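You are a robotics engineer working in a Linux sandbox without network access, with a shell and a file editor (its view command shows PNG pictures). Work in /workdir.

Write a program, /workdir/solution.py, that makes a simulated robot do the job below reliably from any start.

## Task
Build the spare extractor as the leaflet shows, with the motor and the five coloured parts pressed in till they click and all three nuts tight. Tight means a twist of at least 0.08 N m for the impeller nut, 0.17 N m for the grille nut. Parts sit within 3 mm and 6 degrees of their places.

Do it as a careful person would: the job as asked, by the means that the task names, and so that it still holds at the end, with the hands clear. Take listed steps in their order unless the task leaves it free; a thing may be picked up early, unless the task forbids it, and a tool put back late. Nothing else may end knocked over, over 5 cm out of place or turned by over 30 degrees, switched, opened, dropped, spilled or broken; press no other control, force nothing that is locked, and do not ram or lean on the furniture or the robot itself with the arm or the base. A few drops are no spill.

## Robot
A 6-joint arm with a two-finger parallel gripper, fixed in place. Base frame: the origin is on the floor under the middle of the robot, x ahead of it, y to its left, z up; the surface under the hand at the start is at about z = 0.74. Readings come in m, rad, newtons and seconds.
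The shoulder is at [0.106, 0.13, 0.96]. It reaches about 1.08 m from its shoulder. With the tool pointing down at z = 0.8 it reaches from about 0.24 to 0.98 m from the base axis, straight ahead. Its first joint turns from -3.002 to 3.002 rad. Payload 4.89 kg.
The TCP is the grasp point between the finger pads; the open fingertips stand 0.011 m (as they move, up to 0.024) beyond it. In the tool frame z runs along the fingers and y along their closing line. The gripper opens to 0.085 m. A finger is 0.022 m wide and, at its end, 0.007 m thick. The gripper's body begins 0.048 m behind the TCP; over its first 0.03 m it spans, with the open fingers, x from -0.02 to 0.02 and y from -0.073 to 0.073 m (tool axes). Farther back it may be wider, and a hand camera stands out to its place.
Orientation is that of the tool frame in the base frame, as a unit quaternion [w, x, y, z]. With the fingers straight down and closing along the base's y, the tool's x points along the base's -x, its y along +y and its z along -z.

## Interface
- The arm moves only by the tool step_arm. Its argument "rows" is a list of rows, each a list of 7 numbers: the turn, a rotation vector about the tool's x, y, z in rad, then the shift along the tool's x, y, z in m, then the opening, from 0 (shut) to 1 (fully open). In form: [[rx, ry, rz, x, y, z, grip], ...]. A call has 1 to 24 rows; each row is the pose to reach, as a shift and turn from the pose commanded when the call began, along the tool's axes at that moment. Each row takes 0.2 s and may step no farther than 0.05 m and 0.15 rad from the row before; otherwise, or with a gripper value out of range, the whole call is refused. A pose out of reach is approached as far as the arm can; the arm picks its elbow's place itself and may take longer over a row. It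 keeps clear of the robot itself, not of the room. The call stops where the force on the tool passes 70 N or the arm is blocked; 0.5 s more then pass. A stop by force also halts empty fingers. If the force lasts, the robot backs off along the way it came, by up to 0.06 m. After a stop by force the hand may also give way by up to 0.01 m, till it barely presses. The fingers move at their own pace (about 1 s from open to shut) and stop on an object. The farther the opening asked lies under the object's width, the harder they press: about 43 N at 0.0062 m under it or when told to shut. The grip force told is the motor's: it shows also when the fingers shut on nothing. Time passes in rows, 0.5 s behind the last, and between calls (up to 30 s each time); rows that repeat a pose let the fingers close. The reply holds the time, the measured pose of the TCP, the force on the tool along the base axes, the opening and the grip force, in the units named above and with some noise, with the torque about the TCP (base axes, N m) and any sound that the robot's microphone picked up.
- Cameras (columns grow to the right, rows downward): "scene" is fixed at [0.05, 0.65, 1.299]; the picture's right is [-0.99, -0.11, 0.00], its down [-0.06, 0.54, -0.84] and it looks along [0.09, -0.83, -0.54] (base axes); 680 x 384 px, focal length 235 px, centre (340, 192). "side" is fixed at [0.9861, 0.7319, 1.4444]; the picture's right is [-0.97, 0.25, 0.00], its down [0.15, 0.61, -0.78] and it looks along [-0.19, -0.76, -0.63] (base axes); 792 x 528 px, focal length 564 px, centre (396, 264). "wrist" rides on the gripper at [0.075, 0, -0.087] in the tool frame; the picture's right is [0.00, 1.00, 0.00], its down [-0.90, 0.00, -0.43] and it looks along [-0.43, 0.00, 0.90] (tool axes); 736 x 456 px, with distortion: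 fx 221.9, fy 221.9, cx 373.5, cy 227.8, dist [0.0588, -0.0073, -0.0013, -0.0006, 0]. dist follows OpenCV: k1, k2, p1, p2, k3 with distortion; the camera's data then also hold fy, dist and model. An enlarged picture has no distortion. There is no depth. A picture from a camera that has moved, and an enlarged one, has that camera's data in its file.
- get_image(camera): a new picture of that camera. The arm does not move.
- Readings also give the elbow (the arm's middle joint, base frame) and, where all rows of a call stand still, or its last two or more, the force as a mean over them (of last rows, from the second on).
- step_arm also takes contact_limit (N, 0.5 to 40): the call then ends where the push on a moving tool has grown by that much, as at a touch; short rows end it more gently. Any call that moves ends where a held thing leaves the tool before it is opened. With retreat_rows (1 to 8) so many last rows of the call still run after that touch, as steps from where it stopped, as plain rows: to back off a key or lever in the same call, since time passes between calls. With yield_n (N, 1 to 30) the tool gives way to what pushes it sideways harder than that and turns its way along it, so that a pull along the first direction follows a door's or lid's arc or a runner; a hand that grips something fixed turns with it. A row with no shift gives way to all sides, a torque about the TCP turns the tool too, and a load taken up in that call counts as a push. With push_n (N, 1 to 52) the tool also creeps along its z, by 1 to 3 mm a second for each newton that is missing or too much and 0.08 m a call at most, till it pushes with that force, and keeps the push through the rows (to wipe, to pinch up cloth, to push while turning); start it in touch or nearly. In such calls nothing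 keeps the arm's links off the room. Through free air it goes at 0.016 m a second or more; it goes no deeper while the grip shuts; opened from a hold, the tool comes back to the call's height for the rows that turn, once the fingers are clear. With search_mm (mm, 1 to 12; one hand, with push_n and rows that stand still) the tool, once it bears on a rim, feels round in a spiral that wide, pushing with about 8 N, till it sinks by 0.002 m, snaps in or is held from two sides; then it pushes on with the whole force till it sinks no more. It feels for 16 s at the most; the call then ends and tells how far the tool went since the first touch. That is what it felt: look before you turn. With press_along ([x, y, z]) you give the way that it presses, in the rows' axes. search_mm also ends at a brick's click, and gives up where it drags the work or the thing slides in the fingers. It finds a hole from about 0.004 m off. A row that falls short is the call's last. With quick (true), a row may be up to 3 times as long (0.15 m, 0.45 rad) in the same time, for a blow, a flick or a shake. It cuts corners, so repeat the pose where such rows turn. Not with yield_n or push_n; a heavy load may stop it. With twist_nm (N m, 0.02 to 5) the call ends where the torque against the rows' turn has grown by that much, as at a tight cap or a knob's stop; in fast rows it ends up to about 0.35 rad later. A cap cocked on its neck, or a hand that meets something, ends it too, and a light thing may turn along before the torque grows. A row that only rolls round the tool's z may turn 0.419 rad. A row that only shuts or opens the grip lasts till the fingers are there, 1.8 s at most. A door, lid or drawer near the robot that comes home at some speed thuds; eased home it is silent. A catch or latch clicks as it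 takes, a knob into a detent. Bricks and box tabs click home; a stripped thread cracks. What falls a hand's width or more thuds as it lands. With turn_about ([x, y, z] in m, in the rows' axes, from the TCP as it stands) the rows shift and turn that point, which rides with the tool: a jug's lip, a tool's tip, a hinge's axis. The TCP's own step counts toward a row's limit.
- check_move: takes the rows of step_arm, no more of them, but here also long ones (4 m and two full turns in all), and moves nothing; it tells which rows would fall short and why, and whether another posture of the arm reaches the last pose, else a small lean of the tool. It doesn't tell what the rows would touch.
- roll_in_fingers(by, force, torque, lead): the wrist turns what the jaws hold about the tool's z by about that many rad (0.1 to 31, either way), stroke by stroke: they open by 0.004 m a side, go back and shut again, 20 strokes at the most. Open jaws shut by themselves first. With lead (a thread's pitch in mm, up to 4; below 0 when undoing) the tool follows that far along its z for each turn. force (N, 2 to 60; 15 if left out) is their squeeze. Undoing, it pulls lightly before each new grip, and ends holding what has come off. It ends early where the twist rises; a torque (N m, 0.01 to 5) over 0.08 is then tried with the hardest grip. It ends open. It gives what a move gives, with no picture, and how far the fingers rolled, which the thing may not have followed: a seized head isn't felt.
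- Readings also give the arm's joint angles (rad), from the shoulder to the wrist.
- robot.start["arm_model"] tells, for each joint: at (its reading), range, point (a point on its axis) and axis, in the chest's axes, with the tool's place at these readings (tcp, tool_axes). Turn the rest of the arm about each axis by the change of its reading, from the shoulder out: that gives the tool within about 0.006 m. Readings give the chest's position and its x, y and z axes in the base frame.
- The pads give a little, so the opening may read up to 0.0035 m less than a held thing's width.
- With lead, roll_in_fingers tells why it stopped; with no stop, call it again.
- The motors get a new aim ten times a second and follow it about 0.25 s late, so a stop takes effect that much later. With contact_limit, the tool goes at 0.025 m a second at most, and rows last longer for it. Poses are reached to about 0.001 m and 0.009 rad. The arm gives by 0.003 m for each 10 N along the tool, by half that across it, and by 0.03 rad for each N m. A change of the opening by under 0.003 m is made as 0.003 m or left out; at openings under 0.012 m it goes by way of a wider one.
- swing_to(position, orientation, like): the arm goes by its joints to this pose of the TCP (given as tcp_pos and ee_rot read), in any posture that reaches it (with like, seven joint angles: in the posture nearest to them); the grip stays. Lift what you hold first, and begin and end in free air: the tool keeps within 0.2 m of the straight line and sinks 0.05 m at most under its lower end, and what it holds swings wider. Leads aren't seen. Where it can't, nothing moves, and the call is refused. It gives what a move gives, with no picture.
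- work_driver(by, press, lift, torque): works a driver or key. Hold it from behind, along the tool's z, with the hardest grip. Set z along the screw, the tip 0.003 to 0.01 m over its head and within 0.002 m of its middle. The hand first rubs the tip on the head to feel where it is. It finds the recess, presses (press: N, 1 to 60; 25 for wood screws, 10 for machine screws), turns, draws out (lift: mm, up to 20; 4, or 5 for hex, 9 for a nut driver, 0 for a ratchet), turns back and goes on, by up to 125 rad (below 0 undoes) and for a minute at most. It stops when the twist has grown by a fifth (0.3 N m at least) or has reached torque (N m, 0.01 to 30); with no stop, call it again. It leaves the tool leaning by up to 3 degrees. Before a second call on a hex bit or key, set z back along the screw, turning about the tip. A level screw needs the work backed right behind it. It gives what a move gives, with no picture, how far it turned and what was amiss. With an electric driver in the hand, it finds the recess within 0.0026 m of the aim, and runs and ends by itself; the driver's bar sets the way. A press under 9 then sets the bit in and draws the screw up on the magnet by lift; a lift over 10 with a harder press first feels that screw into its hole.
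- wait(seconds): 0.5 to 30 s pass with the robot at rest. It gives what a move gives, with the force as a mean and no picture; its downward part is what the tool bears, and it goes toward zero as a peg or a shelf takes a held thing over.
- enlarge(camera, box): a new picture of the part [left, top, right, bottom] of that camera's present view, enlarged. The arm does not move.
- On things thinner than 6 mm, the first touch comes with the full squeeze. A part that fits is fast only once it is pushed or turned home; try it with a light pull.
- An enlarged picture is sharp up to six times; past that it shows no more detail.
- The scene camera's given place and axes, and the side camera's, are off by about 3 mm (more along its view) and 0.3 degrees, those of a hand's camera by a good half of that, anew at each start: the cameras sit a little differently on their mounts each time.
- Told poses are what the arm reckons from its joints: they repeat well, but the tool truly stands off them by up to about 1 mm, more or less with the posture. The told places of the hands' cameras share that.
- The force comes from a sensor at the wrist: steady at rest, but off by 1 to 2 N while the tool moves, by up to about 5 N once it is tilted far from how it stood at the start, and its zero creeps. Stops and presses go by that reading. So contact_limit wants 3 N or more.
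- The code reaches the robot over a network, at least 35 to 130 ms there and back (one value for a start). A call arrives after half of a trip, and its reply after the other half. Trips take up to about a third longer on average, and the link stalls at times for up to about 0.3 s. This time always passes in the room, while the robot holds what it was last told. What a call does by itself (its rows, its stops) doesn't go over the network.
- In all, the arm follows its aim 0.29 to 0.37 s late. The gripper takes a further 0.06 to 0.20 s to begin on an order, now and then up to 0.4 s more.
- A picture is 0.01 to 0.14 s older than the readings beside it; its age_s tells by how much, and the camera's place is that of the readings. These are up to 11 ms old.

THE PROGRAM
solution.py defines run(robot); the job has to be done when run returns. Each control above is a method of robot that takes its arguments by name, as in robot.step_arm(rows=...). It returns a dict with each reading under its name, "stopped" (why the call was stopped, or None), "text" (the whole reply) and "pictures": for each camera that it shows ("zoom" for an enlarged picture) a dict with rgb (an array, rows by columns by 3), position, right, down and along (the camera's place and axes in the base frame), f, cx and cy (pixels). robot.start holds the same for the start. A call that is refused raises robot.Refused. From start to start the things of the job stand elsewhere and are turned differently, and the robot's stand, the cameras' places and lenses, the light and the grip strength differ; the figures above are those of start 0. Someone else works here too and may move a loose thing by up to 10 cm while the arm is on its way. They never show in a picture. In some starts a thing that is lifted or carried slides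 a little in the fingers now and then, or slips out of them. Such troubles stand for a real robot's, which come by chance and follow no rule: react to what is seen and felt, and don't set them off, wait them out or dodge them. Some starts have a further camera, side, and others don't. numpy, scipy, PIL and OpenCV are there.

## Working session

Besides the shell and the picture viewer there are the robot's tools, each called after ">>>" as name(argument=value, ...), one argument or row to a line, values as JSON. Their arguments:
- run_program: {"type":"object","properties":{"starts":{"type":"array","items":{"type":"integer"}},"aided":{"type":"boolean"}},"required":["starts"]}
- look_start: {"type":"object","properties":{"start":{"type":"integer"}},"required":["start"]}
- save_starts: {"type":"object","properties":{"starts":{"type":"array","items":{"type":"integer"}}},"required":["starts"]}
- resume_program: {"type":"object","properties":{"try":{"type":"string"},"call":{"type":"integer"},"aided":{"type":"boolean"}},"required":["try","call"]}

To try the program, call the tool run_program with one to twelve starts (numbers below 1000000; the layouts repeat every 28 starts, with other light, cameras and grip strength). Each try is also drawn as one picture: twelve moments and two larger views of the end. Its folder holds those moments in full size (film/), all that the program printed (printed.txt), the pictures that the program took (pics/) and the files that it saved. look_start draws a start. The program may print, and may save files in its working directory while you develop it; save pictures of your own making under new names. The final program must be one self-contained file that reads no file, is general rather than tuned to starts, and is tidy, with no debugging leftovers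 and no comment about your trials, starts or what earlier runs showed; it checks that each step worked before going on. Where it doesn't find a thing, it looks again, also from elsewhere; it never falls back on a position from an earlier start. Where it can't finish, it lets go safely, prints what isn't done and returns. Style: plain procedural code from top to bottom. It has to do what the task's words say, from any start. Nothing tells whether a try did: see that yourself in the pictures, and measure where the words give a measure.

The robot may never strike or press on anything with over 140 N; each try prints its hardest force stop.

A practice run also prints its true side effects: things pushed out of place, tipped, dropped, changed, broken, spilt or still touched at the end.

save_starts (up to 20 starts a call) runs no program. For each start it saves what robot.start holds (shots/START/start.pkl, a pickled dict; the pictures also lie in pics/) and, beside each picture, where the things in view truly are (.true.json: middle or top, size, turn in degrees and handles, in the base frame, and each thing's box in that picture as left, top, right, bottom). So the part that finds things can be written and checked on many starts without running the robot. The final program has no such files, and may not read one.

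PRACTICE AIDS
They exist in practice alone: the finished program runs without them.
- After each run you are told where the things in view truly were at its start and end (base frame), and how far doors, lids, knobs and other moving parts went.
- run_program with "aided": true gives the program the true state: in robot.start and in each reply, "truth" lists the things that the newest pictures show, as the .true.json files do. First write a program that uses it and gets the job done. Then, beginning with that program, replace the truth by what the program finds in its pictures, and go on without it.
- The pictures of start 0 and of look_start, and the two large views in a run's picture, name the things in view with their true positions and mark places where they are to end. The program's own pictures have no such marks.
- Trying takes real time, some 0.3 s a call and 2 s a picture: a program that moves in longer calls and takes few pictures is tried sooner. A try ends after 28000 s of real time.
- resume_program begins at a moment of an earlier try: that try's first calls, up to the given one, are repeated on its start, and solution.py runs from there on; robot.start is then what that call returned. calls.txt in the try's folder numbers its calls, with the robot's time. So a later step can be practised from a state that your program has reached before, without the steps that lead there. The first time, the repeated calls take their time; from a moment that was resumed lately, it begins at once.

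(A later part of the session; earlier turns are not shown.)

```bash
cd /workdir; ls; ls runs 2>/dev/null | tail -20; wc -l src/*.py; cat b.sh build.sh; cat dev/tr.sh
```

```text
__pycache__
b.sh
build.sh
dev
pics
runs
shots
solution.py
src
src_v1
src_v2
start0
024_start6
025_start3
026_start3
027_start0
027_start2
027_start33
027_start36
027_start4
027_start6
028_start2
029_start60
029_start61
029_start63
029_start65
029_start66
029_start67
029_start68
029_start69
029_start70
029_start71
   185 src/a_base.py
   165 src/b_pictures.py
   230 src/c_space.py
   144 src/d_housing.py
    52 src/debug.py
    92 src/e_bench.py
   118 src/f_parts.py
   259 src/g_see.py
   176 src/h_plan.py
   304 src/i_do.py
    80 src/j_run.py
    22 src/x_collect.py
    15 src/y_resume.py
    40 src/z_exp.py
  1882 total
#!/bin/bash
cd /workdir; ./build.sh a_base.py b_pictures.py c_space.py d_housing.py e_bench.py f_parts.py g_see.py h_plan.py i_do.py j_run.py debug.py
#!/bin/bash
# usage: build.sh [final] files...
cd /workdir/src; cat "$@" > /workdir/solution.py; python -m py_compile /workdir/solution.py && wc -l /workdir/solution.py
#!/bin/bash
# usage: tr.sh RUN REGEX
grep -E "$2" /workdir/runs/$1/trace.txt | sed -E 's/ (out|up|grain) [-0-9.]+//g; s/ +/ /g; s/\[ /[/g; s/ \]/]/g' | cut -c1-${3:-160}
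```

```bash
cd /workdir/src; cat a_base.py b_pictures.py
```

```text
"""Builds the extractor fan that the leaflet shows.

The hand camera finds the housing and the loose parts by fitting their outlines to its pictures.
Each part is stood up if it lies, carried to its seat, lowered by touch and pressed or screwed home.
Lengths are in millimetres; a pose is a 4 x 4 matrix in the base frame.
"""
import itertools
import math
import re
from types import SimpleNamespace

import cv2
import numpy as np
from scipy.spatial.transform import Rotation

X, Y, Z = np.eye(3)
DEG = math.pi / 180

# Arm: upper arm, forearm, sideways offset of the wrist, wrist link and tool length.
UPPER, FORE, SIDE, WRIST, TOOL = 425.0, 392.0, 134.0, 100.0, 242.2
JOINT_LOW = np.array([-2.9, -0.35, 0.1, -0.4, 0.45, -3.0])
JOINT_HIGH = np.array([2.9, 1.9, 2.7, 3.3, 2.7, 3.0])
OPEN = 85.0

# Housing frame: origin in the middle of the plate's top, x along the studs, y towards the leaflet.
PLATE_HEIGHT, PLATE_HALF, STUD_X, SOCKET_HEIGHT, PITCH = 59.0, 95.0, 76.0, 8.6, 0.8
SOCKETS = [(-64, 72, 20.6, 8.6, 2.35), (68, -70, 13.6, 9.6, 2.35), (-66, -70, 18.6, 11.6, 2.35),
           (0, -75, 7.4, None, 3.0), (68, 68, 10.4, None, 3.0)]

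# Logarithms of red and of blue over green, less those of the bench.
TINTS = {"red": (1.15, -0.15), "orange": (0.67, -0.8), "yellow": (0.26, -0.95), "green": (-0.44, -0.52),
         "teal": (-0.69, -0.06), "blue": (-0.28, 0.39)}

# Gap between a pad and the part before the jaws shut, and least distance of the hand from other things.
ROOMS = [(7, 5), (4, 2.5), (2.2, 1), (1.5, 0.3)]

S = SimpleNamespace()


class Trouble(Exception):
    """A step did not go as planned."""


# ---------------------------------------------------------------- geometry

def unit(v):
    return v / (np.linalg.norm(v, axis=-1, keepdims=True) + 1e-12)


def shift(v):
    pose = np.eye(4)
    pose[:3, 3] = v
    return pose


def turn(rotation_vector):
    pose = np.eye(4)
    pose[:3, :3] = cv2.Rodrigues(np.asarray(rotation_vector, float))[0]
    return pose


def turn_about(point, rotation_vector):
    return shift(point) @ turn(rotation_vector) @ shift(-point)


def frame(x, y, z, origin):
    pose = np.eye(4)
    pose[:3] = np.column_stack([x, y, z, origin])
    return pose


def invert(pose):
    return frame(*pose[:3, :3], -pose[:3, 3] @ pose[:3, :3])


def apply(pose, points):
    return np.asarray(points, float) @ pose[:3, :3].T + pose[:3, 3]


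def heading(angle):
    return np.array([math.cos(angle), math.sin(angle), 0.0])


def rotation_of(pose):
    return Rotation.from_matrix(pose[:3, :3]).as_rotvec()


def gap_between(a, b):
    """Distance and angle between two poses."""
    cosine = (np.sum(a[:3, :3] * b[:3, :3]) - 1) / 2
    return np.linalg.norm(a[:3, 3] - b[:3, 3]), math.acos(min(1.0, max(-1.0, cosine)))


def circle(radius, z, count, x=0.0, y=0.0):
    angles = (np.arange(count) + 0.3) * 2 * math.pi / count
    return np.column_stack([x + radius * np.cos(angles), y + radius * np.sin(angles), np.full(count, z)])


def grid(xs, ys, zs):
    return np.array(list(itertools.product(xs, ys, zs)), float)


def solid(low, high, half_x, half_y=None, x=0.0, y=0.0, bore=0.0):
    """An upright box, or a cylinder if half_y is left out, with a bore if one is given."""
    if half_y is None:
        return [x, y, (low + high) / 2, 0, 0, (high - low) / 2, half_x, bore]
    return [x, y, (low + high) / 2, half_x, half_y, (high - low) / 2, 0, bore]


# ---------------------------------------------------------------- arm and hand

def arm_frames(joints):
    """Elbow, the three wrist joints and the tool pose at these joint angles."""
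    q1, q2, q3, q4, q5, q6 = joints
    out, side, pitch = heading(q1), heading(q1 + math.pi / 2), q2 + q3 - q4
    elbow = S.base + UPPER * (out * math.sin(q2) + Z * math.cos(q2))
    first = elbow + FORE * (out * math.sin(q2 + q3) + Z * math.cos(q2 + q3))
    second = first + SIDE * side
    third = second + WRIST * (out * math.cos(pitch) - Z * math.sin(pitch))
    tool = turn(Z * q1) @ turn(Y * pitch) @ turn(X * (math.pi / 2 - q5)) @ turn(-Z * q6) @ np.diag([-1., 1, -1, 1])
    tool[:3, 3] = third + TOOL * tool[:3, 2]
    return elbow, first, second, third, tool


def joints_for(tool):
    """Joint angles, elbow up, that reach this tool pose; None if there are none."""
    wrist = tool[:3, 3] - TOOL * tool[:3, 2] - S.base
    radius = math.hypot(wrist[0], wrist[1])
    if radius < 2 * SIDE:
        return None
    q1 = math.atan2(wrist[1], wrist[0]) - math.asin(SIDE / radius)
    out, side, along = heading(q1), heading(q1 + math.pi / 2), tool[:3, 2]
    pitch = math.atan2(-along @ out, -along[2])
    a = math.sqrt(radius ** 2 - SIDE ** 2) - WRIST * math.cos(pitch)
    b = wrist[2] + WRIST * math.sin(pitch)
    bend = (a * a + b * b - UPPER ** 2 - FORE ** 2) / (2 * UPPER * FORE)
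    if abs(bend) > 1:
        return None
    q3 = math.acos(bend)
    q2 = math.atan2(a, b) - math.atan2(FORE * math.sin(q3), UPPER + FORE * math.cos(q3))
    link = out * math.cos(pitch) - Z * math.sin(pitch)
    q6 = math.atan2(link @ tool[:3, 1], -link @ tool[:3, 0])
    joints = np.array([q1, q2, q3, q2 + q3 - pitch, math.acos(min(1.0, max(-1.0, along @ side))), q6])
    return joints if np.all(joints >= JOINT_LOW) and np.all(joints <= JOINT_HIGH) else None


def fingertip(width):
    """How far the fingertips stand beyond the TCP at this opening."""
    return math.sqrt(57 ** 2 - (width / 2 - 6) ** 2) - 33


def bar(start, end, radius, half_x):
    """Spheres (x, y, z, radius) that fill a link of the hand, given by its two ends in y and z."""
    start, end, reach = np.array(start, float), np.array(end, float), half_x - 0.8 * radius
    along = np.linspace(start, end, int(np.linalg.norm(end - start) / (1.4 * radius)) + 2)
    across = np.linspace(-reach, reach, int(2 * reach / (1.6 * radius)) + 2) if reach > 1 else [0.0]
    return [[x, y, z, radius] for x in across for y, z in along]


def hand_spheres(width):
    """The hand at this opening as spheres in the tool frame."""
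    width = round(width)
    if width not in S.hands:
        y, tip, swing = width / 2, fingertip(width), (38 - 45 * width / OPEN) * DEG
        knuckle, crank = (y + 25.5, tip - 51), (30.6 + 31.8 * math.cos(swing), -83.5 + 31.8 * math.sin(swing))
        finger = np.array([[x, y + dy, tip, 0] for x in (-11, 0, 11) for dy in (0, 7)]
                          + bar((y + 3.5, tip - 3.5), (y + 3.5, tip - 36), 3.5, 11)
                          + bar((y + 8.5, tip - 10), (y + 9, tip - 38), 4.5, 11)
                          + bar((y + 9, tip - 44), knuckle, 7, 14) + bar(knuckle, crank, 8, 14)
                          + bar(crank, (30.6, -83.5), 9, 14) + bar((y + 7.5, tip - 44.5), (13.2, -77.5), 6.5, 19.5))
        body = (bar((-30, -62), (30, -62), 14, 21) + bar((-26, -88), (26, -88), 20, 34)
                + [[0, 0, z, 44] for z in range(-125, -250, -30)]
                + [[-42, v, z, 17] for v in (-12, 12) for z in (-94, -114)]
                + [[x, v, z, 11] for v in (-7, 7) for x, z in ((72, -101), (78, -111), (93, -104), (85, -89), (55, -110))])
        S.hands[width] = np.vstack([finger, finger * [1, -1, 1, 1], body])
    return S.hands[width]


def robot_spheres(joints, width):
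    """Hand, wrist and forearm as spheres in the base frame, and the tool pose."""
    elbow, first, second, third, tool = arm_frames(joints)
    hand = hand_spheres(width)
    links = np.vstack([np.linspace(first, elbow, 9), np.linspace(1.15 * first - 0.15 * second, second, 4),
                       np.linspace(1.2 * second - 0.2 * third, third, 4)])
    return np.vstack([apply(tool, hand[:, :3]), links]), np.r_[hand[:, 3], np.full(len(links), 56.0)], tool


# ---------------------------------------------------------------- pictures

def picture_from(data, on_hand=True):
    told = frame(data["right"], data["down"], data["along"], np.array(data["position"]) * 1000)
    return SimpleNamespace(rgb=cv2.GaussianBlur(data["rgb"].astype(np.float32) + 4, (0, 0), 0.8),
                           told=told, pose=told @ S.lens if on_hand else told, tool=S.tool, width=S.width,
                           focal=np.array([data["f"], data.get("fy", data["f"])]),
                           middle=np.array([data["cx"], data["cy"]]) - 0.5, dist=data.get("dist"))


def distort(pic, x, y):
    if pic.dist is None:
        return x, y
    k1, k2, p1, p2, k3 = pic.dist
    r2 = np.minimum(x * x + y * y, 5.0)
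    k = 1 + r2 * (k1 + r2 * (k2 + r2 * k3))
    return x * k + 2 * p1 * x * y + p2 * (r2 + 2 * x * x), y * k + p1 * (r2 + 2 * y * y) + 2 * p2 * x * y


def project(pic, points):
    local = apply(invert(pic.pose), points)
    depth = np.maximum(local[..., 2], 1.0)
    return np.stack(distort(pic, local[..., 0] / depth, local[..., 1] / depth), -1) * pic.focal + pic.middle


def rays(pic, pixels):
    """Directions, in the camera's axes, of these pixels."""
    seen = (pixels - pic.middle) / pic.focal
    true = seen.copy()
    for _ in range(0 if pic.dist is None else 6):
        true += seen - np.stack(distort(pic, true[..., 0], true[..., 1]), -1)
    return np.concatenate([true, np.ones_like(true[..., :1])], -1)


def in_picture(pic, pixels, margin=1):
    return np.all((pixels >= margin) & (pixels <= np.array(pic.rgb.shape[1::-1]) - 1 - margin), -1)


def sample(image, pixels):
    return cv2.remap(image, pixels.astype(np.float32), None, cv2.INTER_LINEAR, borderMode=cv2.BORDER_REPLICATE)


def chroma(rgb):
    return np.log(rgb[..., ::2] / rgb[..., 1:2])


def lightness(rgb):
    return np.log(rgb.mean(-1))


def plan_view(pic, origin, half, step):
    """The picture laid flat on the plane of origin: the plane's points, their pixels and their colours."""
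    line = np.arange(-half, half + 0.1, step)
    x, y = np.meshgrid(line, line)
    points = apply(origin, np.stack([x, y, 0 * x], -1))
    pixels = project(pic, points)
    return points, pixels, sample(pic.rgb, pixels)


def wide_picture():
    return picture_from(note(S.robot.get_image(camera="wrist"))["pictures"]["wrist"])


def close_picture(target, radius):
    """An enlarged picture of the hand camera that shows this much around a point."""
    S.camera.pose = S.tool @ S.mount @ S.lens
    pixel = project(S.camera, target)
    size = np.array(S.camera.rgb.shape[1::-1], float)
    depth = apply(invert(S.camera.pose), target)[2]
    half = size / 2 * np.clip(radius / depth * S.camera.focal[0] / (size[1] / 2), 1 / 6, 0.9)
    pixel = np.clip(pixel, half, size - half)
    box = [int(v) for v in (*(pixel - half), *(pixel + half))]
    return picture_from(note(S.robot.enlarge(camera="wrist", box=box))["pictures"]["zoom"])


# ---------------------------------------------------------------- fitting outlines to pictures

def contrast(profile, tint):
    """How much each step outwards along these colour profiles looks like the thing's edge."""
    light = np.gradient(lightness(profile), axis=1)
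    colour = np.gradient(chroma(profile), axis=1)
    if tint == "dark":
        return light
    if tint is None:
        return np.hypot(light, 2.5 * (colour[..., 0] - colour[..., 1]))
    return -colour @ unit(np.array(tint))


def find_edges(pic, points, tangents, tint, reach):
    """For points of an outline: the plane of sight through the edge found nearby, and its weight."""
    pixels = project(pic, points)
    along = unit(project(pic, points + 0.1 * tangents) - pixels)
    across = along[:, ::-1] * [-1, 1]
    pixel_size = np.median(apply(invert(pic.pose), points)[:, 2]) / pic.focal[0]
    span = max(2.5, reach / pixel_size)
    stride = max(0.5, span / 40)
    steps = np.arange(-span - 2, span + 2.1, stride)
    lines = pixels[:, None] + steps[:, None] * across[:, None]
    profile = sum(sample(pic.rgb, lines + side * along[:, None]) for side in (-1.5, 0, 1.5)) / 3
    strength = contrast(profile, tint) / stride
    best = np.argmax(np.minimum(strength, 0.2 + 0.1 * strength) * np.exp(-0.5 * (steps / span) ** 2), axis=1)
    offset, strength = steps[best], strength[np.arange(len(best)), best]
    slope = np.gradient(profile, axis=1)
    change = np.sum(slope ** 2, -1) + 1e-3
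    if isinstance(tint, tuple):
        change -= 0.97 * (slope @ unit(np.exp(np.insert(S.bench_chroma + tint, 1, 0)))) ** 2
    for _ in range(3):
        window = change * np.exp(-0.5 * ((steps - offset[:, None]) / (1.0 + stride)) ** 2)
        offset = window @ steps / window.sum(1)
    found = pixels + offset[:, None] * across
    planes = unit(np.cross(rays(pic, found), rays(pic, found + along)))
    return planes, np.clip((strength - 0.015) / 0.035, 0, 1), pixel_size


def fit_outline(pics, outline, tint, pose, spread, reaches, screens, axes=None, calibrate=False):
    """Moves a pose till its outline lies on the pictures' edges.

    spread is the prior of the shifts (mm) and turns (rad) along axes; screens are solids that hide edges.
    With calibrate the hand camera's mount is corrected too. Returns the pose and how well it fits.
    """
    prior = 1 / (np.r_[spread, [2.0] * 3, [0.004] * 3] * np.r_[[1] * 6, [calibrate] * 6] + 1e-7) ** 2
    moved = np.r_[np.zeros(6), S.lens[:3, 3], rotation_of(S.lens)] * calibrate
    axes = np.eye(3) if axes is None else axes
    fit = SimpleNamespace(pose=pose, support=0.0, share=0.0, misfit=np.inf)
    for reach in reaches:
        matches, total = [], 0
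        for pic in pics:
            points, tangents = outline(pic, pose)
            if not len(points):
                continue
            placed = apply(pose, points)
            seen = in_picture(pic, project(pic, placed), 6) & in_sight(pic, placed, screens)
            total += len(points)
            if seen.sum() >= 5:
                edges = find_edges(pic, placed[seen], tangents[seen] @ pose[:3, :3].T, tint, reach)
                matches.append((pic, points[seen], *edges))
        if not matches:
            return fit
        for _ in range(4):
            rows, errors, weights, scales = [], [], [], []
            centre = apply(pose, np.vstack([match[1] for match in matches]).mean(0))
            for pic, points, planes, weight, pixel_size in matches:
                placed = apply(pose, points)
                local, normals = apply(invert(pic.pose), placed), planes @ pic.pose[:3, :3].T
                rows.append(np.hstack([normals @ axes, np.cross(placed - centre, normals) @ axes,
                                       -planes, -np.cross(local, planes)]))
                errors.append(np.sum(planes * local, 1))
                weights.append(weight)
                scales.append(np.full(len(points), max(0.2, 0.6 * pixel_size)))
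            rows, errors, weights, scales = (np.concatenate(v) for v in (rows, errors, weights, scales))
            trust = weights / (1 + (errors / np.maximum(scales, reach / 4)) ** 2) / (2 * scales) ** 2
            step = -np.linalg.solve(rows.T @ (rows * trust[:, None]) + np.diag(prior),
                                    rows.T @ (trust * errors) + prior * moved)
            moved += step
            pose = shift(axes @ step[:3]) @ turn_about(centre, axes @ step[3:6]) @ pose
            if calibrate:
                S.lens = S.lens @ shift(step[6:9]) @ turn(step[9:])
                for pic in pics:
                    pic.pose = pic.told @ S.lens
        fit = SimpleNamespace(pose=pose, share=len(errors) / total,
                              support=np.mean(weights * np.exp(-0.5 * (errors / (1.5 * scales)) ** 2)),
                              misfit=np.sum(np.log1p((np.where(weights > 0.3, np.minimum(abs(errors), 1), 1) / 0.12) ** 2)))
    return fit
```

```bash
cd /workdir/src; cat c_space.py d_housing.py
```

```text
# ---------------------------------------------------------------- free space

def pack(owners):
    """Arrays for distance queries from (pose, solids) pairs."""
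    frames = np.array([invert(pose @ shift(row[:3])) for pose, rows in owners for row in rows]).reshape(-1, 4, 4)
    sizes = np.array([row[3:] for _, rows in owners for row in rows], float).reshape(-1, 5)
    return frames, sizes


def obstacles(*ignored, more=()):
    """Everything known to stand on the bench."""
    parts = [part for part in S.parts if part.pose is not None and not any(part is p for p in (*ignored, S.held))]
    return pack([*S.fixtures, *more, *((part.pose, part.solids) for part in parts)])


def distances(points, solids):
    """Signed distance from each point to the nearest solid."""
    frames, sizes = solids
    if not len(frames):
        return np.full(len(points), 1000.0)
    x, y, z = (frames[:, :3, :3] @ points.T + frames[:, :3, 3:]).transpose(1, 0, 2)
    half_x, half_y, half_z, radius, bore = sizes.T[:, :, None]
    dx, dy, dz = abs(x) - half_x, abs(y) - half_y, abs(z) - half_z
    flat = np.sqrt(np.maximum(dx, 0) ** 2 + np.maximum(dy, 0) ** 2) + np.minimum(np.maximum(dx, dy), 0) - radius
    flat = np.maximum(flat, np.where(bore > 0, bore, -1000) - np.sqrt(x * x + y * y))
    outside = np.sqrt(np.maximum(flat, 0) ** 2 + np.maximum(dz, 0) ** 2)
    return (outside + np.minimum(np.maximum(flat, dz), 0)).min(0)


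def inside(polygon, points):
    """How far points lie inside a convex polygon, seen from above."""
    sides = unit(np.roll(polygon, -1, 0) - polygon)
    inward = sides[:, ::-1] * [-1, 1]
    return (points[..., :2] @ inward.T - np.sum(polygon * inward, 1)).min(-1)


def clearances(joints, width, solids, load=None):
    """Least gap of the robot, and of a load given in the tool frame, to the solids and walls, and to the bench."""
    points, radii, tool = robot_spheres(joints, width)
    if load is not None:
        points, radii = np.vstack([points, apply(tool, load)]), np.r_[radii, np.zeros(len(load))]
    gap = np.min(distances(points, solids) - radii)
    if S.room is not None:
        gap = min(gap, np.min(inside(S.room, points) - radii))
    return gap, np.min(points[:, 2] - radii) - S.bench


def room_at(tool, width, solids, load=None, floor=1.2):
    """Least gap at a tool pose; negative if it is out of reach or too near the bench."""
    joints = joints_for(tool)
    if joints is None:
        return -1.0
    gap, height = clearances(joints, width, solids, load)
    return gap if height >= floor else -1.0


def unscreened(eye, points, solids, margin=0.0):
    """Which points have no solid between them and the eye."""
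    sight = unit(eye - points)
    steps = np.r_[2:14:3.0, 15:110:7.0]
    steps = steps[steps < np.linalg.norm(eye - points[0]) - 20]
    probes = points[:, None] + steps[:, None] * sight[:, None]
    return distances(probes.reshape(-1, 3), solids).reshape(len(points), -1).min(1) > margin


def in_sight(pic, points, solids):
    """Which points neither the hand nor a solid hides in this picture."""
    eye, hand = pic.pose[:3, 3], hand_spheres(pic.width)
    hand = hand[hand[:, 2] > -80]
    centres, sight = apply(pic.tool, hand[:, :3]) - eye, unit(points - eye)
    along = sight @ centres.T
    miss = np.sqrt(np.maximum(np.sum(centres ** 2, 1) - along ** 2, 0))
    nearer = along < np.linalg.norm(points - eye, axis=1)[:, None] - 2
    return ~np.any(nearer & (miss < 1.2 * hand[:, 3] + 0.3), 1) & unscreened(eye, points, solids)


# ---------------------------------------------------------------- moving

def note(reply):
    if "tcp_pos" in reply:
        w, x, y, z = reply["ee_rot"]
        S.tool = frame(*Rotation.from_quat([x, y, z, w]).as_matrix().T, np.array(reply["tcp_pos"]) * 1000)
        S.joints = np.delete(reply["joint angles"], 2)
        S.width, S.force = reply["gripper_width"] * 1000, np.array(reply["ft_force"])
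        S.clicked |= any(word in reply["text"].partition("heard")[2] for word in ("snap", "click"))
    return reply


def send(path, **options):
    """Moves the tool through these poses; returns why it was stopped, if it was."""
    for first in range(0, len(path), 24):
        steps = [invert(S.tool) @ pose for pose in path[first:first + 24]]
        rows = [[float(v) for v in (*rotation_of(step), *step[:3, 3] / 1000, S.opening / OPEN)] for step in steps]
        stopped = note(S.robot.step_arm(rows=rows, **options))["stopped"]
        if stopped:
            return stopped
    return None


def straight(goal, stride=38.0):
    distance, angle = gap_between(S.tool, goal)
    count = max(1, math.ceil(max(distance / stride, angle / 0.12)))
    rotation, offset = rotation_of(goal @ invert(S.tool)), goal[:3, 3] - S.tool[:3, 3]
    return [shift(offset * i / count) @ turn_about(S.tool[:3, 3], rotation * i / count) @ S.tool
            for i in range(1, count + 1)]


def follow(path, **options):
    """Moves through free air and comes to rest."""
    stopped = send(path + path[-1:] * 2, **options)
    if stopped:
        raise Trouble(f"the arm was stopped: {stopped}")


def settle(goal, point=(0, 0, 0)):
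    """Takes out what a point that rides with the tool has missed its goal by."""
    if gap_between(S.tool, goal)[1] > 0.011:
        follow(straight(goal))
    for _ in range(3):
        miss = apply(goal, point) - apply(S.tool, point)
        if np.linalg.norm(miss * [1, 1, 0.4]) < 0.4:
            break
        follow(straight(shift(miss) @ S.tool))


def set_opening(width):
    S.opening = float(np.clip(width, 0, OPEN))
    return send([S.tool])


def joint_path(start, end, stride, angle):
    """Joint angles on the way between two postures, so close that the tool steps no farther than given."""
    coarse = [arm_frames(joints)[-1] for joints in np.linspace(start, end, 7)]
    count = max(max(d / stride, a / angle) for d, a in map(gap_between, coarse, coarse[1:]))
    return list(np.linspace(start, end, math.ceil(6.3 * count + 1e-6) + 1)[1:])


def raised(tool, height):
    """Joint angles of this pose lifted to a height, and drawn towards the robot as far as that needs."""
    inward = unit((S.base - tool[:3, 3]) * [1, 1, 0])
    for back in range(0, 400, 15):
        joints = joints_for(shift(Z * max(0, height - tool[2, 3]) + inward * back) @ tool)
        if joints is not None:
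            return joints
    return None


def route_is_clear(route, width, solids, load, margin):
    """Whether a route keeps this margin from everything, or at least grows it away from its ends."""
    ends = [(arm_frames(joints)[-1][:3, 3], min(clearances(joints, width, solids, load)))
            for joints in (route[0], route[-1])]
    for start, end in zip(route, route[1:]):
        for joints in joint_path(start, end, 12, 0.1):
            place = arm_frames(joints)[-1][:3, 3]
            needed = min([margin] + [gap - 0.7 + (margin - 4) / 100 * np.linalg.norm(place - point)
                                     for point, gap in ends])
            if min(clearances(joints, width, solids, load)) < needed:
                return False
    return True


def routes(goal):
    """Ways to a pose, each with the margin that it should keep: low and direct ones first, then detours."""
    lowest, target = min(S.tool[2, 3], goal[2, 3]), joints_for(goal)
    for margin, detour, rise in itertools.product((14, 5), (0, 0.15, 0.5), (0, 20, 40, 60, 85, 115, 150, 200, 270, 350)):
        leave, arrive = ([raised(shift(share * (S.hub - end[:3, 3]) * [1, 1, 0]) @ end, lowest + rise)
                          for share in sorted({0, detour})] for end in (S.tool, goal))
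        route = [S.joints, *leave, *arrive[::-1], target]
        if all(joints is not None for joints in route):
            yield route, margin


def travel(goal, width=None):
    """Goes to a pose by a clear route; an empty hand takes the given opening on the way."""
    solids, load = obstacles(), None if S.held is None else apply(S.held.in_hand, S.held.skin)
    widths = {round(S.width), round(S.width if width is None else width)}
    for route, margin in routes(goal):
        if all(route_is_clear(route, w, solids, load, margin) for w in widths):
            S.opening = S.opening if width is None else width
            path = [arm_frames(joints)[-1] for start, end in zip(route, route[1:])
                    for joints in joint_path(start, end, 36, 0.115)]
            return follow(path or [goal])
    raise Trouble("no clear way was found")


def pointing_down(azimuth):
    """Tool axes with the fingers straight down and the camera on the side of this azimuth."""
    side = heading(azimuth)
    return frame(side, np.cross(-Z, side), -Z, np.zeros(3))


def view_pose(target, distance, directions=(-Z,), spins=range(-165, 166, 30), slack=90.0):
    """The best free pose whose camera sees a point, as nearly as possible along one of the directions."""
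    out = unit((target - S.base) * [1, 1, 0])
    options = []
    for spin, lean, aside, farther in itertools.product(spins, (0, 12, 25, 38, 50), (0, 15, 30), (0, 40, 90)):
        tool = turn(np.cross(out, Z) * lean * DEG) @ pointing_down(math.atan2(-out[1], -out[0]) + spin * DEG)
        sight = tool[:3, :3] @ [-math.sin(aside * DEG), 0, math.cos(aside * DEG)]
        tool[:3, 3] = target - sight * (distance + farther) - tool[:3, :3] @ S.mount[:3, 3]
        joints = joints_for(tool)
        off = min(math.acos(np.clip(sight @ direction, -1, 1)) for direction in directions) / DEG
        if joints is not None and off <= slack:
            effort = 3 * abs(joints - S.joints).sum()
            options.append((off + 0.2 * lean - 0.2 * aside + 0.3 * farther + effort, tool))
    solids, fixed = obstacles(), pack(S.fixtures)
    around = target + np.vstack([circle(10, 5, 4), 5 * Z])
    needed = min(5, unscreened(target + 300 * Z, around, fixed).sum())
    for _, tool in sorted(options, key=lambda option: option[0]):
        if (unscreened((tool @ S.mount)[:3, 3], around, fixed).sum() >= needed
                and room_at(tool, OPEN, solids, floor=35) >= 20):
            return tool
    return None


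def go_and_view(target, distance, **options):
    pose = view_pose(target, distance, **options)
    if pose is not None:
        travel(pose, OPEN)
    return pose is not None


def touch_down(goal, force=4, stride=1.0):
    """Creeps towards a pose; returns whether something was met on the way."""
    path = straight(goal, stride)
    stopped = send(path, contact_limit=force)
    if stopped and "as much as was asked" not in stopped:
        raise Trouble(f"the arm was stopped: {stopped}")
    return bool(stopped)


# ---------------------------------------------------------------- the housing

def loop(points):
    """Points of a closed curve with the directions along it."""
    return points, unit(np.roll(points, -1, 0) - np.roll(points, 1, 0))


def rectangle(half_x, half_y, z, count, x=0.0, y=0.0, inset=3.0):
    """Points on the sides of a rectangle, anticlockwise from above, with the directions along them."""
    points, tangents = [], []
    for quarter in range(4):
        out, along = heading(quarter * math.pi / 2), heading((quarter + 1) * math.pi / 2)
        depth, length = (half_x, half_y) if quarter % 2 == 0 else (half_y, half_x)
        points.append([x, y, z] + out * depth + np.outer(np.linspace(inset - length, length - inset, count), along))
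        tangents.append(np.tile(along, (count, 1)))
    return np.vstack(points), np.vstack(tangents)


def housing_outline(pic, pose):
    """Where the dark sockets and the bench meet the white plate in this picture; dark lies on the left."""
    eye = apply(invert(pose), pic.pose[:3, 3])
    curves = []
    for x, y, half_x, half_y, wall in SOCKETS:
        for grow, sense, inset in ((wall, 1, 2.5), (0, -1, 5.0)):
            if half_y is None:
                points, tangents = loop(circle(half_x + grow, 0, 20, x, y))
            else:
                points, tangents = rectangle(half_x + grow, half_y + grow, 0, 7, x, y, inset)
            turned_away = np.sum(np.cross(sense * tangents, Z) * (eye - points), 1) < 0
            curves.append((points + np.outer(turned_away, Z * SOCKET_HEIGHT), sense * tangents))
    points, tangents = rectangle(PLATE_HALF, PLATE_HALF, 0, 18)
    return tuple(np.vstack(v) for v in zip(*curves, (points, -tangents)))


def housing_solids():
    rows = [solid(-PLATE_HEIGHT, -3.5, 22, 104, x=side * 82) for side in (-1, 1)]
    rows += [solid(0, 47, 5, x=side * STUD_X) for side in (-1, 1)]
    rows += [solid(-6, 0, PLATE_HALF, PLATE_HALF, bore=47), solid(-45, 0, 51, bore=47),
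             solid(0, 7, 55.5, bore=52.5), solid(-42, -13, 47)]
    return rows + [solid(0, SOCKET_HEIGHT, a + wall, b and b + wall, x, y) for x, y, a, b, wall in SOCKETS]


def band_pass(image):
    """Keeps detail of the sockets' size, at half the resolution."""
    return (cv2.GaussianBlur(image, (0, 0), 1.7) - cv2.GaussianBlur(image, (0, 0), 7))[::2, ::2].copy()


def housing_template(yaw, step):
    """Lightness of the housing on the bench, seen from above."""
    line = np.arange(-150, 151, step)
    x, y = np.meshgrid(line, line)
    x, y = x * math.cos(yaw) + y * math.sin(yaw), y * math.cos(yaw) - x * math.sin(yaw)
    image = np.zeros(x.shape, np.float32)
    image[(abs(x) < PLATE_HALF) & (abs(y) < PLATE_HALF)] = 0.55
    image[np.hypot(x, y) < 47] = 0.05
    for cx, cy, a, b, wall in SOCKETS:
        image[(abs(x - cx) < a + wall) & (abs(y - cy) < (b or a) + wall)] = -0.4
    return band_pass(image)[8:-8, 8:-8]


def housing_guesses(pics, step=3.0):
    """The likeliest poses of the housing in these pictures, best first."""
    yaws = np.arange(0, 360, 7.5) * DEG
    templates = [housing_template(yaw, step) for yaw in yaws]
    guesses = []
    for pic in pics:
        points, pixels, rgb = plan_view(pic, shift([*S.base[:2], S.bench + PLATE_HEIGHT]), 1110, step)
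        image = band_pass(lightness(rgb))
        scores = np.array([cv2.matchTemplate(image, template, cv2.TM_CCOEFF_NORMED) for template in templates])
        edge, size = len(templates[0]) // 2, scores.shape[1]
        points, pixels = (v[::2, ::2][edge:edge + size, edge:edge + size] for v in (points, pixels))
        radius = np.linalg.norm((points - S.base)[..., :2], axis=-1)
        best = np.where(in_picture(pic, pixels, 10) & (radius > 300) & (radius < 1000), scores.max(0), -1)
        for _ in range(3):
            at = np.unravel_index(best.argmax(), best.shape)
            guesses.append((best[at], shift(points[at]) @ turn(Z * yaws[scores[:, at[0], at[1]].argmax()])))
            best[np.linalg.norm(points - points[at], axis=-1) < 150] = -1
    distinct = []
    for score, pose in sorted(guesses, key=lambda guess: -guess[0]):
        if all(gap_between(pose, other)[0] > 100 for other in distinct):
            distinct.append(pose)
    return distinct


def fit_housing(pics, pose, reaches, spread=(20, 20, 2, 0, 0, 0.1), calibrate=False, more=()):
    screens = pack([*more, *((part.pose, part.solids) for part in S.parts if part.found and part is not S.held)])
    return fit_outline(pics, housing_outline, "dark", pose, spread, reaches, screens, calibrate=calibrate)


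def find_housing():
    """Finds the housing roughly; returns the overview that showed it."""
    pics = [picture_from(data, name == "wrist") for name, data in S.robot.start["pictures"].items()]
    tried = []
    travel(arm_frames(raised(S.tool, S.bench + 400))[-1], OPEN)
    for _ in range(5):
        guesses = [pose for pose in housing_guesses(pics) if all(gap_between(pose, old)[0] > 100 for old in tried)]
        tried += guesses[:1]
        out = (tried[-1][:3, 3] - S.base) * [1, 1, 0]
        go_and_view(S.base * [1, 1, 0] + unit(out) * min(600, np.linalg.norm(out)) + Z * S.bench, 500)
        pic = wide_picture()
        guess = housing_guesses([pic])[0]
        fits = [fit_housing([pic], guess @ turn(Z * angle), (10, 5, 3)) for angle in (0, math.pi)]
        best = max(fits, key=lambda fit: fit.support)
        if best.support > 0.45 and best.share > 0.4:
            S.housing = best.pose
            return pic
        pics = [pic, picture_from(note(S.robot.get_image(camera="scene"))["pictures"]["scene"], False)]
    raise Trouble("the housing was not found")


def feel_plate():
    """The height of the plate's top, felt with the fingertips between the sockets."""
    solids, yaw = obstacles(), rotation_of(S.housing)[2]
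    for place, spin in itertools.product(((31, -72, 0), (-30, -76, 0), (10, 76, 0)), (math.pi, 0)):
        tool = shift(apply(S.housing, place) + Z * fingertip(0)) @ pointing_down(yaw + spin)
        if min(room_at(shift(Z * lift) @ tool, 0, solids) for lift in (6, 40)) > 3:
            travel(shift(Z * 40) @ tool, 0)
            follow(straight(shift(Z * 7) @ tool))
            felt = touch_down(shift(Z * -7) @ tool)
            height = S.tool[2, 3] - fingertip(0)
            follow(straight(shift(Z * 40) @ tool))
            if felt and abs(height - S.housing[2, 3]) < 5:
                return height
    raise Trouble("the plate could not be felt")


def measure_housing():
    """Fits the housing, and the hand camera's mount with it, to pictures from all round and a touch."""
    middle = S.housing[:3, 3]
    out = unit((middle - S.base) * [1, 1, 0])
    side = np.cross(Z, out)
    pics = []
    for spin, distance, direction in ((-160, 250, -Z + 0.2 * out), (-85, 170, -Z), (0, 190, -Z + 0.9 * out),
                                      (0, 165, -Z), (70, 190, -Z + 0.3 * out - 0.6 * side), (160, 170, -Z)):
        if go_and_view(middle, distance, directions=[unit(direction)], spins=(spin - 8, spin, spin + 8)):
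            pics.append(close_picture(middle, 105))
    S.housing = fit_housing(pics, S.housing, (6, 4, 2)).pose
    S.housing[2, 3] = feel_plate()
    fit = fit_housing(pics, S.housing, (4, 2.5, 1.5, 1), (20, 20, 0, 0, 0, 0.1), calibrate=True)
    if len(pics) < 3 or fit.support < 0.5:
        raise Trouble("the housing could not be measured")
    S.housing, S.bench = fit.pose, fit.pose[2, 3] - PLATE_HEIGHT
```

```bash
cd /workdir/src; cat e_bench.py f_parts.py
```

```text
# ---------------------------------------------------------------- the bench and the leaflet

def flat_view(pic, centre, height, half, step):
    """A picture laid flat at a height over the bench; seen tells where neither the hand nor the housing is."""
    origin = shift([centre[0], centre[1], S.bench + height] - S.housing[:3, 3]) @ S.housing
    points, pixels, rgb = plan_view(pic, origin, half, step)
    free = np.ones(pic.rgb.shape[:2], np.uint8)
    hand = hand_spheres(pic.width)
    centres = apply(pic.tool, hand[:, :3])
    for pixel, depth, radius in zip(project(pic, centres), apply(invert(pic.pose), centres)[:, 2], hand[:, 3]):
        if depth > 25:
            cv2.circle(free, pixel.astype(int).tolist(), int((1.35 * radius + 1) * pic.focal[0] / depth), 0, -1)
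    eye = pic.pose[:3, 3]
    steep = unit(eye - points)[..., 2] > 0.42
    seen = (in_picture(pic, pixels, 2) & (sample(free, pixels) > 0) & steep).astype(np.uint8)
    view = SimpleNamespace(points=points, rgb=rgb, seen=seen, origin=origin, half=half, step=step, eye=eye)
    cover(view, S.housing, housing_solids(), 4)
    return view


def cover(view, pose, solids, margin):
    """Marks what these solids hide in a flat view as not seen."""
    eye = apply(invert(view.origin), view.eye)
    for x, y, z, half_x, half_y, half_z, radius, _ in solids:
        rim = circle(radius, 0, 16) if radius else grid((-half_x, half_x), (-half_y, half_y), [0])
        corners = apply(invert(view.origin) @ pose, np.vstack([rim + [x, y, z + dz] for dz in (-half_z, half_z)]))
        cast = eye + (corners - eye) * eye[2] / np.maximum(eye[2] - corners[:, 2:], 0.1 * eye[2])
        polygon = cv2.convexHull(np.round((cast[:, :2] + view.half) / view.step).astype(np.int32))
        cv2.fillConvexPoly(view.seen, polygon, 0)
        cv2.polylines(view.seen, [polygon], True, 0, max(1, round(2 * margin / view.step)))


def like_bench(rgb):
    return np.linalg.norm(chroma(rgb) - S.bench_chroma, axis=-1) < 0.085


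def map_bench(pics):
    """Finds the bench's colour and outline, and from it the room that the hand may use."""
    views = [flat_view(pic, S.housing[:3, 3], 0, 900, 4) for pic in pics]
    local = apply(invert(S.housing), views[0].points)
    around = (abs(local[..., 0]) < 260) & (local[..., 1] > -190) & (local[..., 1] < 110)
    S.bench_chroma = np.median(np.vstack([chroma(view.rgb[around & (view.seen > 0)]) for view in views]), 0)
    votes = sum(view.seen * (2.0 * like_bench(view.rgb) - 1) for view in views)
    top = cv2.morphologyEx((votes > 0).astype(np.uint8), cv2.MORPH_OPEN, np.ones((7, 7)))
    labels = cv2.connectedComponents(top | around.astype(np.uint8))[1]
    on_top = local[(labels == labels[around][0]) & (top > 0)]
    low, high = on_top.min(0), on_top.max(0)
    S.top = apply(S.housing, grid((low[0], high[0]), (low[1], high[1]), [0])[[0, 2, 3, 1]])[:, :2]
    outline = np.vstack([S.top, S.top - 300 * S.housing[:2, 1], circle(330, 0, 12, *S.base[:2])[:, :2]])
    S.room = cv2.convexHull(outline.astype(np.float32))[:, 0].astype(float)
    return local, np.clip(votes, -1, 1).astype(np.float32), views[0].step


def find_leaflet(local, votes, step):
    """Finds the leaflet's lower edge, with bench before it and paper behind; returns it as an obstacle."""
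    x, y = np.meshgrid(*[np.arange(-280, 281, step)] * 2)
    behind = (abs(local[..., 0]) < 300) & (local[..., 1] > 100) & (local[..., 1] < 450)
    best = (0.0, None)
    for yaw in np.arange(-40, 41, 2) * DEG:
        u, v = x * math.cos(yaw) + y * math.sin(yaw), y * math.cos(yaw) - x * math.sin(yaw)
        template = (1.0 * ((abs(u) < 240) & (v < 0) & (v > -25)) - ((abs(u) < 210) & (v > 0) & (v < 40))
                    + ((abs(u) > 220) & (abs(u) < 260) & (v > 0) & (v < 25)))
        score = np.where(behind, cv2.filter2D(votes, -1, (template / abs(template).sum()).astype(np.float32)), 0)
        at = np.unravel_index(score.argmax(), score.shape)
        if score[at] > best[0]:
            best = (score[at], S.housing @ shift(local[at]) @ turn(Z * yaw))
    if best[0] < 0.5:
        return None
    return [(best[1] @ turn(-X * 31 * DEG), [solid(0, 325, 225, 22, y=16)]), (best[1], [solid(0, 150, 225, 55, y=150)])]


def on_bench(x, y):
    return apply(S.housing, [x, y, -PLATE_HEIGHT])


def survey_room():
    """Finds the housing, the bench and the leaflet."""
    pics = [find_housing()]
    S.hub = S.base + 600 * unit((S.housing[:3, 3] - S.base) * [1, 1, 0])
    leaflet = [(S.housing, [solid(-PLATE_HEIGHT, 215, 500, 200, y=320)])]
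    S.fixtures = [(S.housing, housing_solids())] + leaflet
    for places in (((300, 0), (-350, 0)), ((0, 60), (-150, 90), (150, 90))):
        pics += [wide_picture() for x, y in places if go_and_view(on_bench(x, y), 420)]
        found = find_leaflet(*map_bench(pics))
        if found:
            leaflet = found
            break
    S.fixtures = [(S.housing, housing_solids())] + leaflet
    measure_housing()
    S.fixtures = [(S.housing, housing_solids())] + leaflet


# ---------------------------------------------------------------- the parts

def lathe(*profile):
    return np.vstack([circle(radius, z, 48) for radius, z in profile])


def block(half_x, half_y, height, edge):
    """Corners of a box with rounded edges."""
    corners = grid((edge - half_x, half_x - edge), (edge - half_y, half_y - edge), (edge, height - edge))
    return (corners[:, None] + edge * unit(grid(*[(-1, 0, 1)] * 3))).reshape(-1, 3)


def skin_of(solids, inset=0.0):
    """Points on the surface of these solids, or a little under it."""
    points = []
    for x, y, z, half_x, half_y, half_z, radius, bore in solids:
        levels = np.linspace(z - half_z + inset, z + half_z - inset, int(half_z / 6) + 2)
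        if radius:
            points += [circle(max(radius - inset, (radius + bore) / 2), level, 8 + int(radius / 2), x, y) for level in levels]
        else:
            lines = [np.linspace(inset - half, half - inset, min(int(half / 7) + 2, 14)) for half in (half_x, half_y)]
            face = grid(lines[0], lines[1], levels)
            rim = (abs(face[:, 0]) > half_x - inset - 0.1) | (abs(face[:, 1]) > half_y - inset - 0.1)
            points.append(face[rim] + [x, y, 0])
    return np.vstack(points)


def new_part(name, look, hulls, solids, handles, seats, entry, **more):
    """A part, with its origin in the middle of its foot and z upwards as it is built in.

    look names its colour; hulls are convex pieces of its outline; rims are circles (radius, z, x) on its upper
    faces and bands circles (radius, z) round its side; core are points that must show its colour, around patch.
    A handle is (point, closing axis or None across a round body, width, how far the fingertips reach below the point).
    seats are where its foot may end, in the housing's frame; entry is how far above the seat it meets the rim,
    and under the height snug it has gone in.
    rests are the other ways in which it can lie on the bench; ends says what tells its top from its foot.
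    bar is the least quality of a fit that counts as the part.
    top is where the fingertips, opened by straddle, feel it and press it with this force at most.
    """
    skin = skin_of(solids)
    part = SimpleNamespace(name=name, look=look, hulls=hulls, solids=solids, handles=handles, seats=seats, entry=entry,
                           skin=skin, core=skin_of(solids, 2.0), middle=Z * skin[:, 2].max() / 2, rims=[], bands=[],
                           rests=[], round=True, ends=None, clicks=False, torque=None, bar=0.45, snug=2.0,
                           top=Z * solids[0][2] * 2, straddle=0, force=18, pose=None, found=False, evidence=0.0, in_hand=None,
                           seat=None, stop=None, tight=False, done=False)
    part.radius, part.patch = np.linalg.norm(skin - part.middle, axis=1).max(), part.middle
    vars(part).update(more)
    return part


def box_part(name, look, socket):
    x, y, half_x, half_y = *socket[:2], socket[2] - 0.6, socket[3] - 0.6
    handles = [(Z * z, axis, 2 * half, 7) for axis, half in ((Y, half_y), (X, half_x)) for z in (7, 13.5, 20, 23)]
    return new_part(name, look, [block(half_x - 0.1, half_y - 0.1, 26.8, 1.3) + 0.1 * Z], [solid(0, 27, half_x, half_y)],
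                    handles + [(13.5 * Z, Z, 27, 7)], [(x, y, 0)], SOCKET_HEIGHT,
                    rests=[X, Y], round=False, ends="label", clicks=True, snug=7.2, force=52)


def can_part(name, look, socket):
    r = socket[2] - 0.6
    handles = [(Z * z, None, 2 * r, 7) for z in (7, 13.5, 20, 23)] + [(13.5 * Z, Z, 27, 7)]
    return new_part(name, look, [lathe((r - 1.5, 0), (r, 1.5), (r, 25), (r - 2, 27))], [solid(0, 27, r)],
                    handles, [(*socket[:2], 0)], SOCKET_HEIGHT, rests=[X], ends="chamfer", clicks=True, snug=7.2, force=52)


def nut_part(name, look, r, face, height, seats, entry, torque):
    """A knurled nut; a metal one mirrors the bench in its side, so that only its face shows."""
    sides = dict(patch=Z * height) if look == "metal" else dict(rests=[X])
    hulls = [] if look == "metal" else [lathe((r - 0.45, 3.5), (r - 0.45, height - 0.7))]
    return new_part(name, look, hulls, [solid(0, height, r)], [(Z * 8, None, 2 * r, 5.5)], seats, entry, torque=torque,
                    rims=[(face, height, 0), (2.9, height, 0)], core=circle(r - 4.5, height - 1, 12), bar=0.5,
                    snug=min(entry - 1.5, 9), straddle=17, force=0, **sides)


def parts_in_order():
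    """The loose parts, in the leaflet's order."""
    motor = new_part("motor", "metal",
                     [lathe((18, 0), (19.85, 2), (19.85, 42.7), (19, 43.7)), lathe((2.6, 46), (2.6, 71), (2.2, 80))],
                     [solid(0, 44, 20), solid(44, 80, 3)],
                     [(Z * z, None, 40, 9) for z in (12, 22, 28, 38)] + [(Z * 22, Z, 44, -7.5)],
                     [(0, 0, -39)], 26, bands=[(19.85, 12.2), (19.85, 31.9)], rims=[(19, 44, 0), (6.2, 45, 0)],
                     patch=22 * Z, rests=[X], clicks=True, bar=0.3, snug=3.5, straddle=17, force=52)
    ring = new_part("inlet ring", "grey", [lathe((51.7, 0), (51.7, 27.6))], [solid(0, 28, 52, bore=49)],
                    [(50.5 * heading(a) + 22 * Z, heading(a), 4.5, 8) for a in np.arange(0, 360, 30) * DEG],
                    [(0, 0, 0)], 7, rims=[(51.5, 28, 0), (48.3, 28, 0)])
    impeller = new_part("impeller", "teal", [], [solid(0, 24.5, 18), solid(1, 12.5, 43)],
                        [(Z * 21, None, 36, 6)], [(0, 0, 7)], 34, rims=[(18, 24, 0), (3.3, 25, 0)],
                        core=circle(12, 24, 12), snug=4.5, straddle=17, force=32)
    grille = new_part("grille", "white", [block(95, 95, 33, 0.5)], [solid(0, 33, 95, 95), solid(33, 53, 24)],
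                      [(Z * 44, None, 48, 9)], [(0, 0, 0)], 18, round=False, top=53 * Z,
                      rims=[(3.5, 33, -STUD_X), (3.5, 33, STUD_X)])
    studs = [(-STUD_X, 0, 33), (STUD_X, 0, 33)]
    return [box_part("terminal block", "orange", SOCKETS[0]), box_part("humidity sensor", "green", SOCKETS[1]),
            box_part("timer", "blue", SOCKETS[2]), can_part("pilot lamp", "red", SOCKETS[3]),
            can_part("capacitor", "yellow", SOCKETS[4]), motor, ring, impeller,
            nut_part("impeller nut", "black", 13, 12.25, 13, [(0, 0, 32)], 9, 0.13), grille,
            nut_part("first grille nut", "metal", 12, 11, 14, studs, 14, 0.24),
            nut_part("second grille nut", "metal", 12, 11, 14, studs, 14, 0.24)]


def resting(part, rotation, place):
    """The pose of a part that rests on the bench, turned so, with its middle over this place."""
    pose = rotation.copy()
    pose[:3, 3] = 0
    lowest = min(apply(pose, np.vstack([*part.hulls, part.skin]))[:, 2])
    middle = apply(pose, part.middle)
    pose[:3, 3] = [place[0] - middle[0], place[1] - middle[1], S.bench - lowest]
    return pose


def middle_of(part):
    return apply(part.pose, part.middle)


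def end_for_end(part, pose):
    return pose @ turn_about(part.middle, X * math.pi)
```

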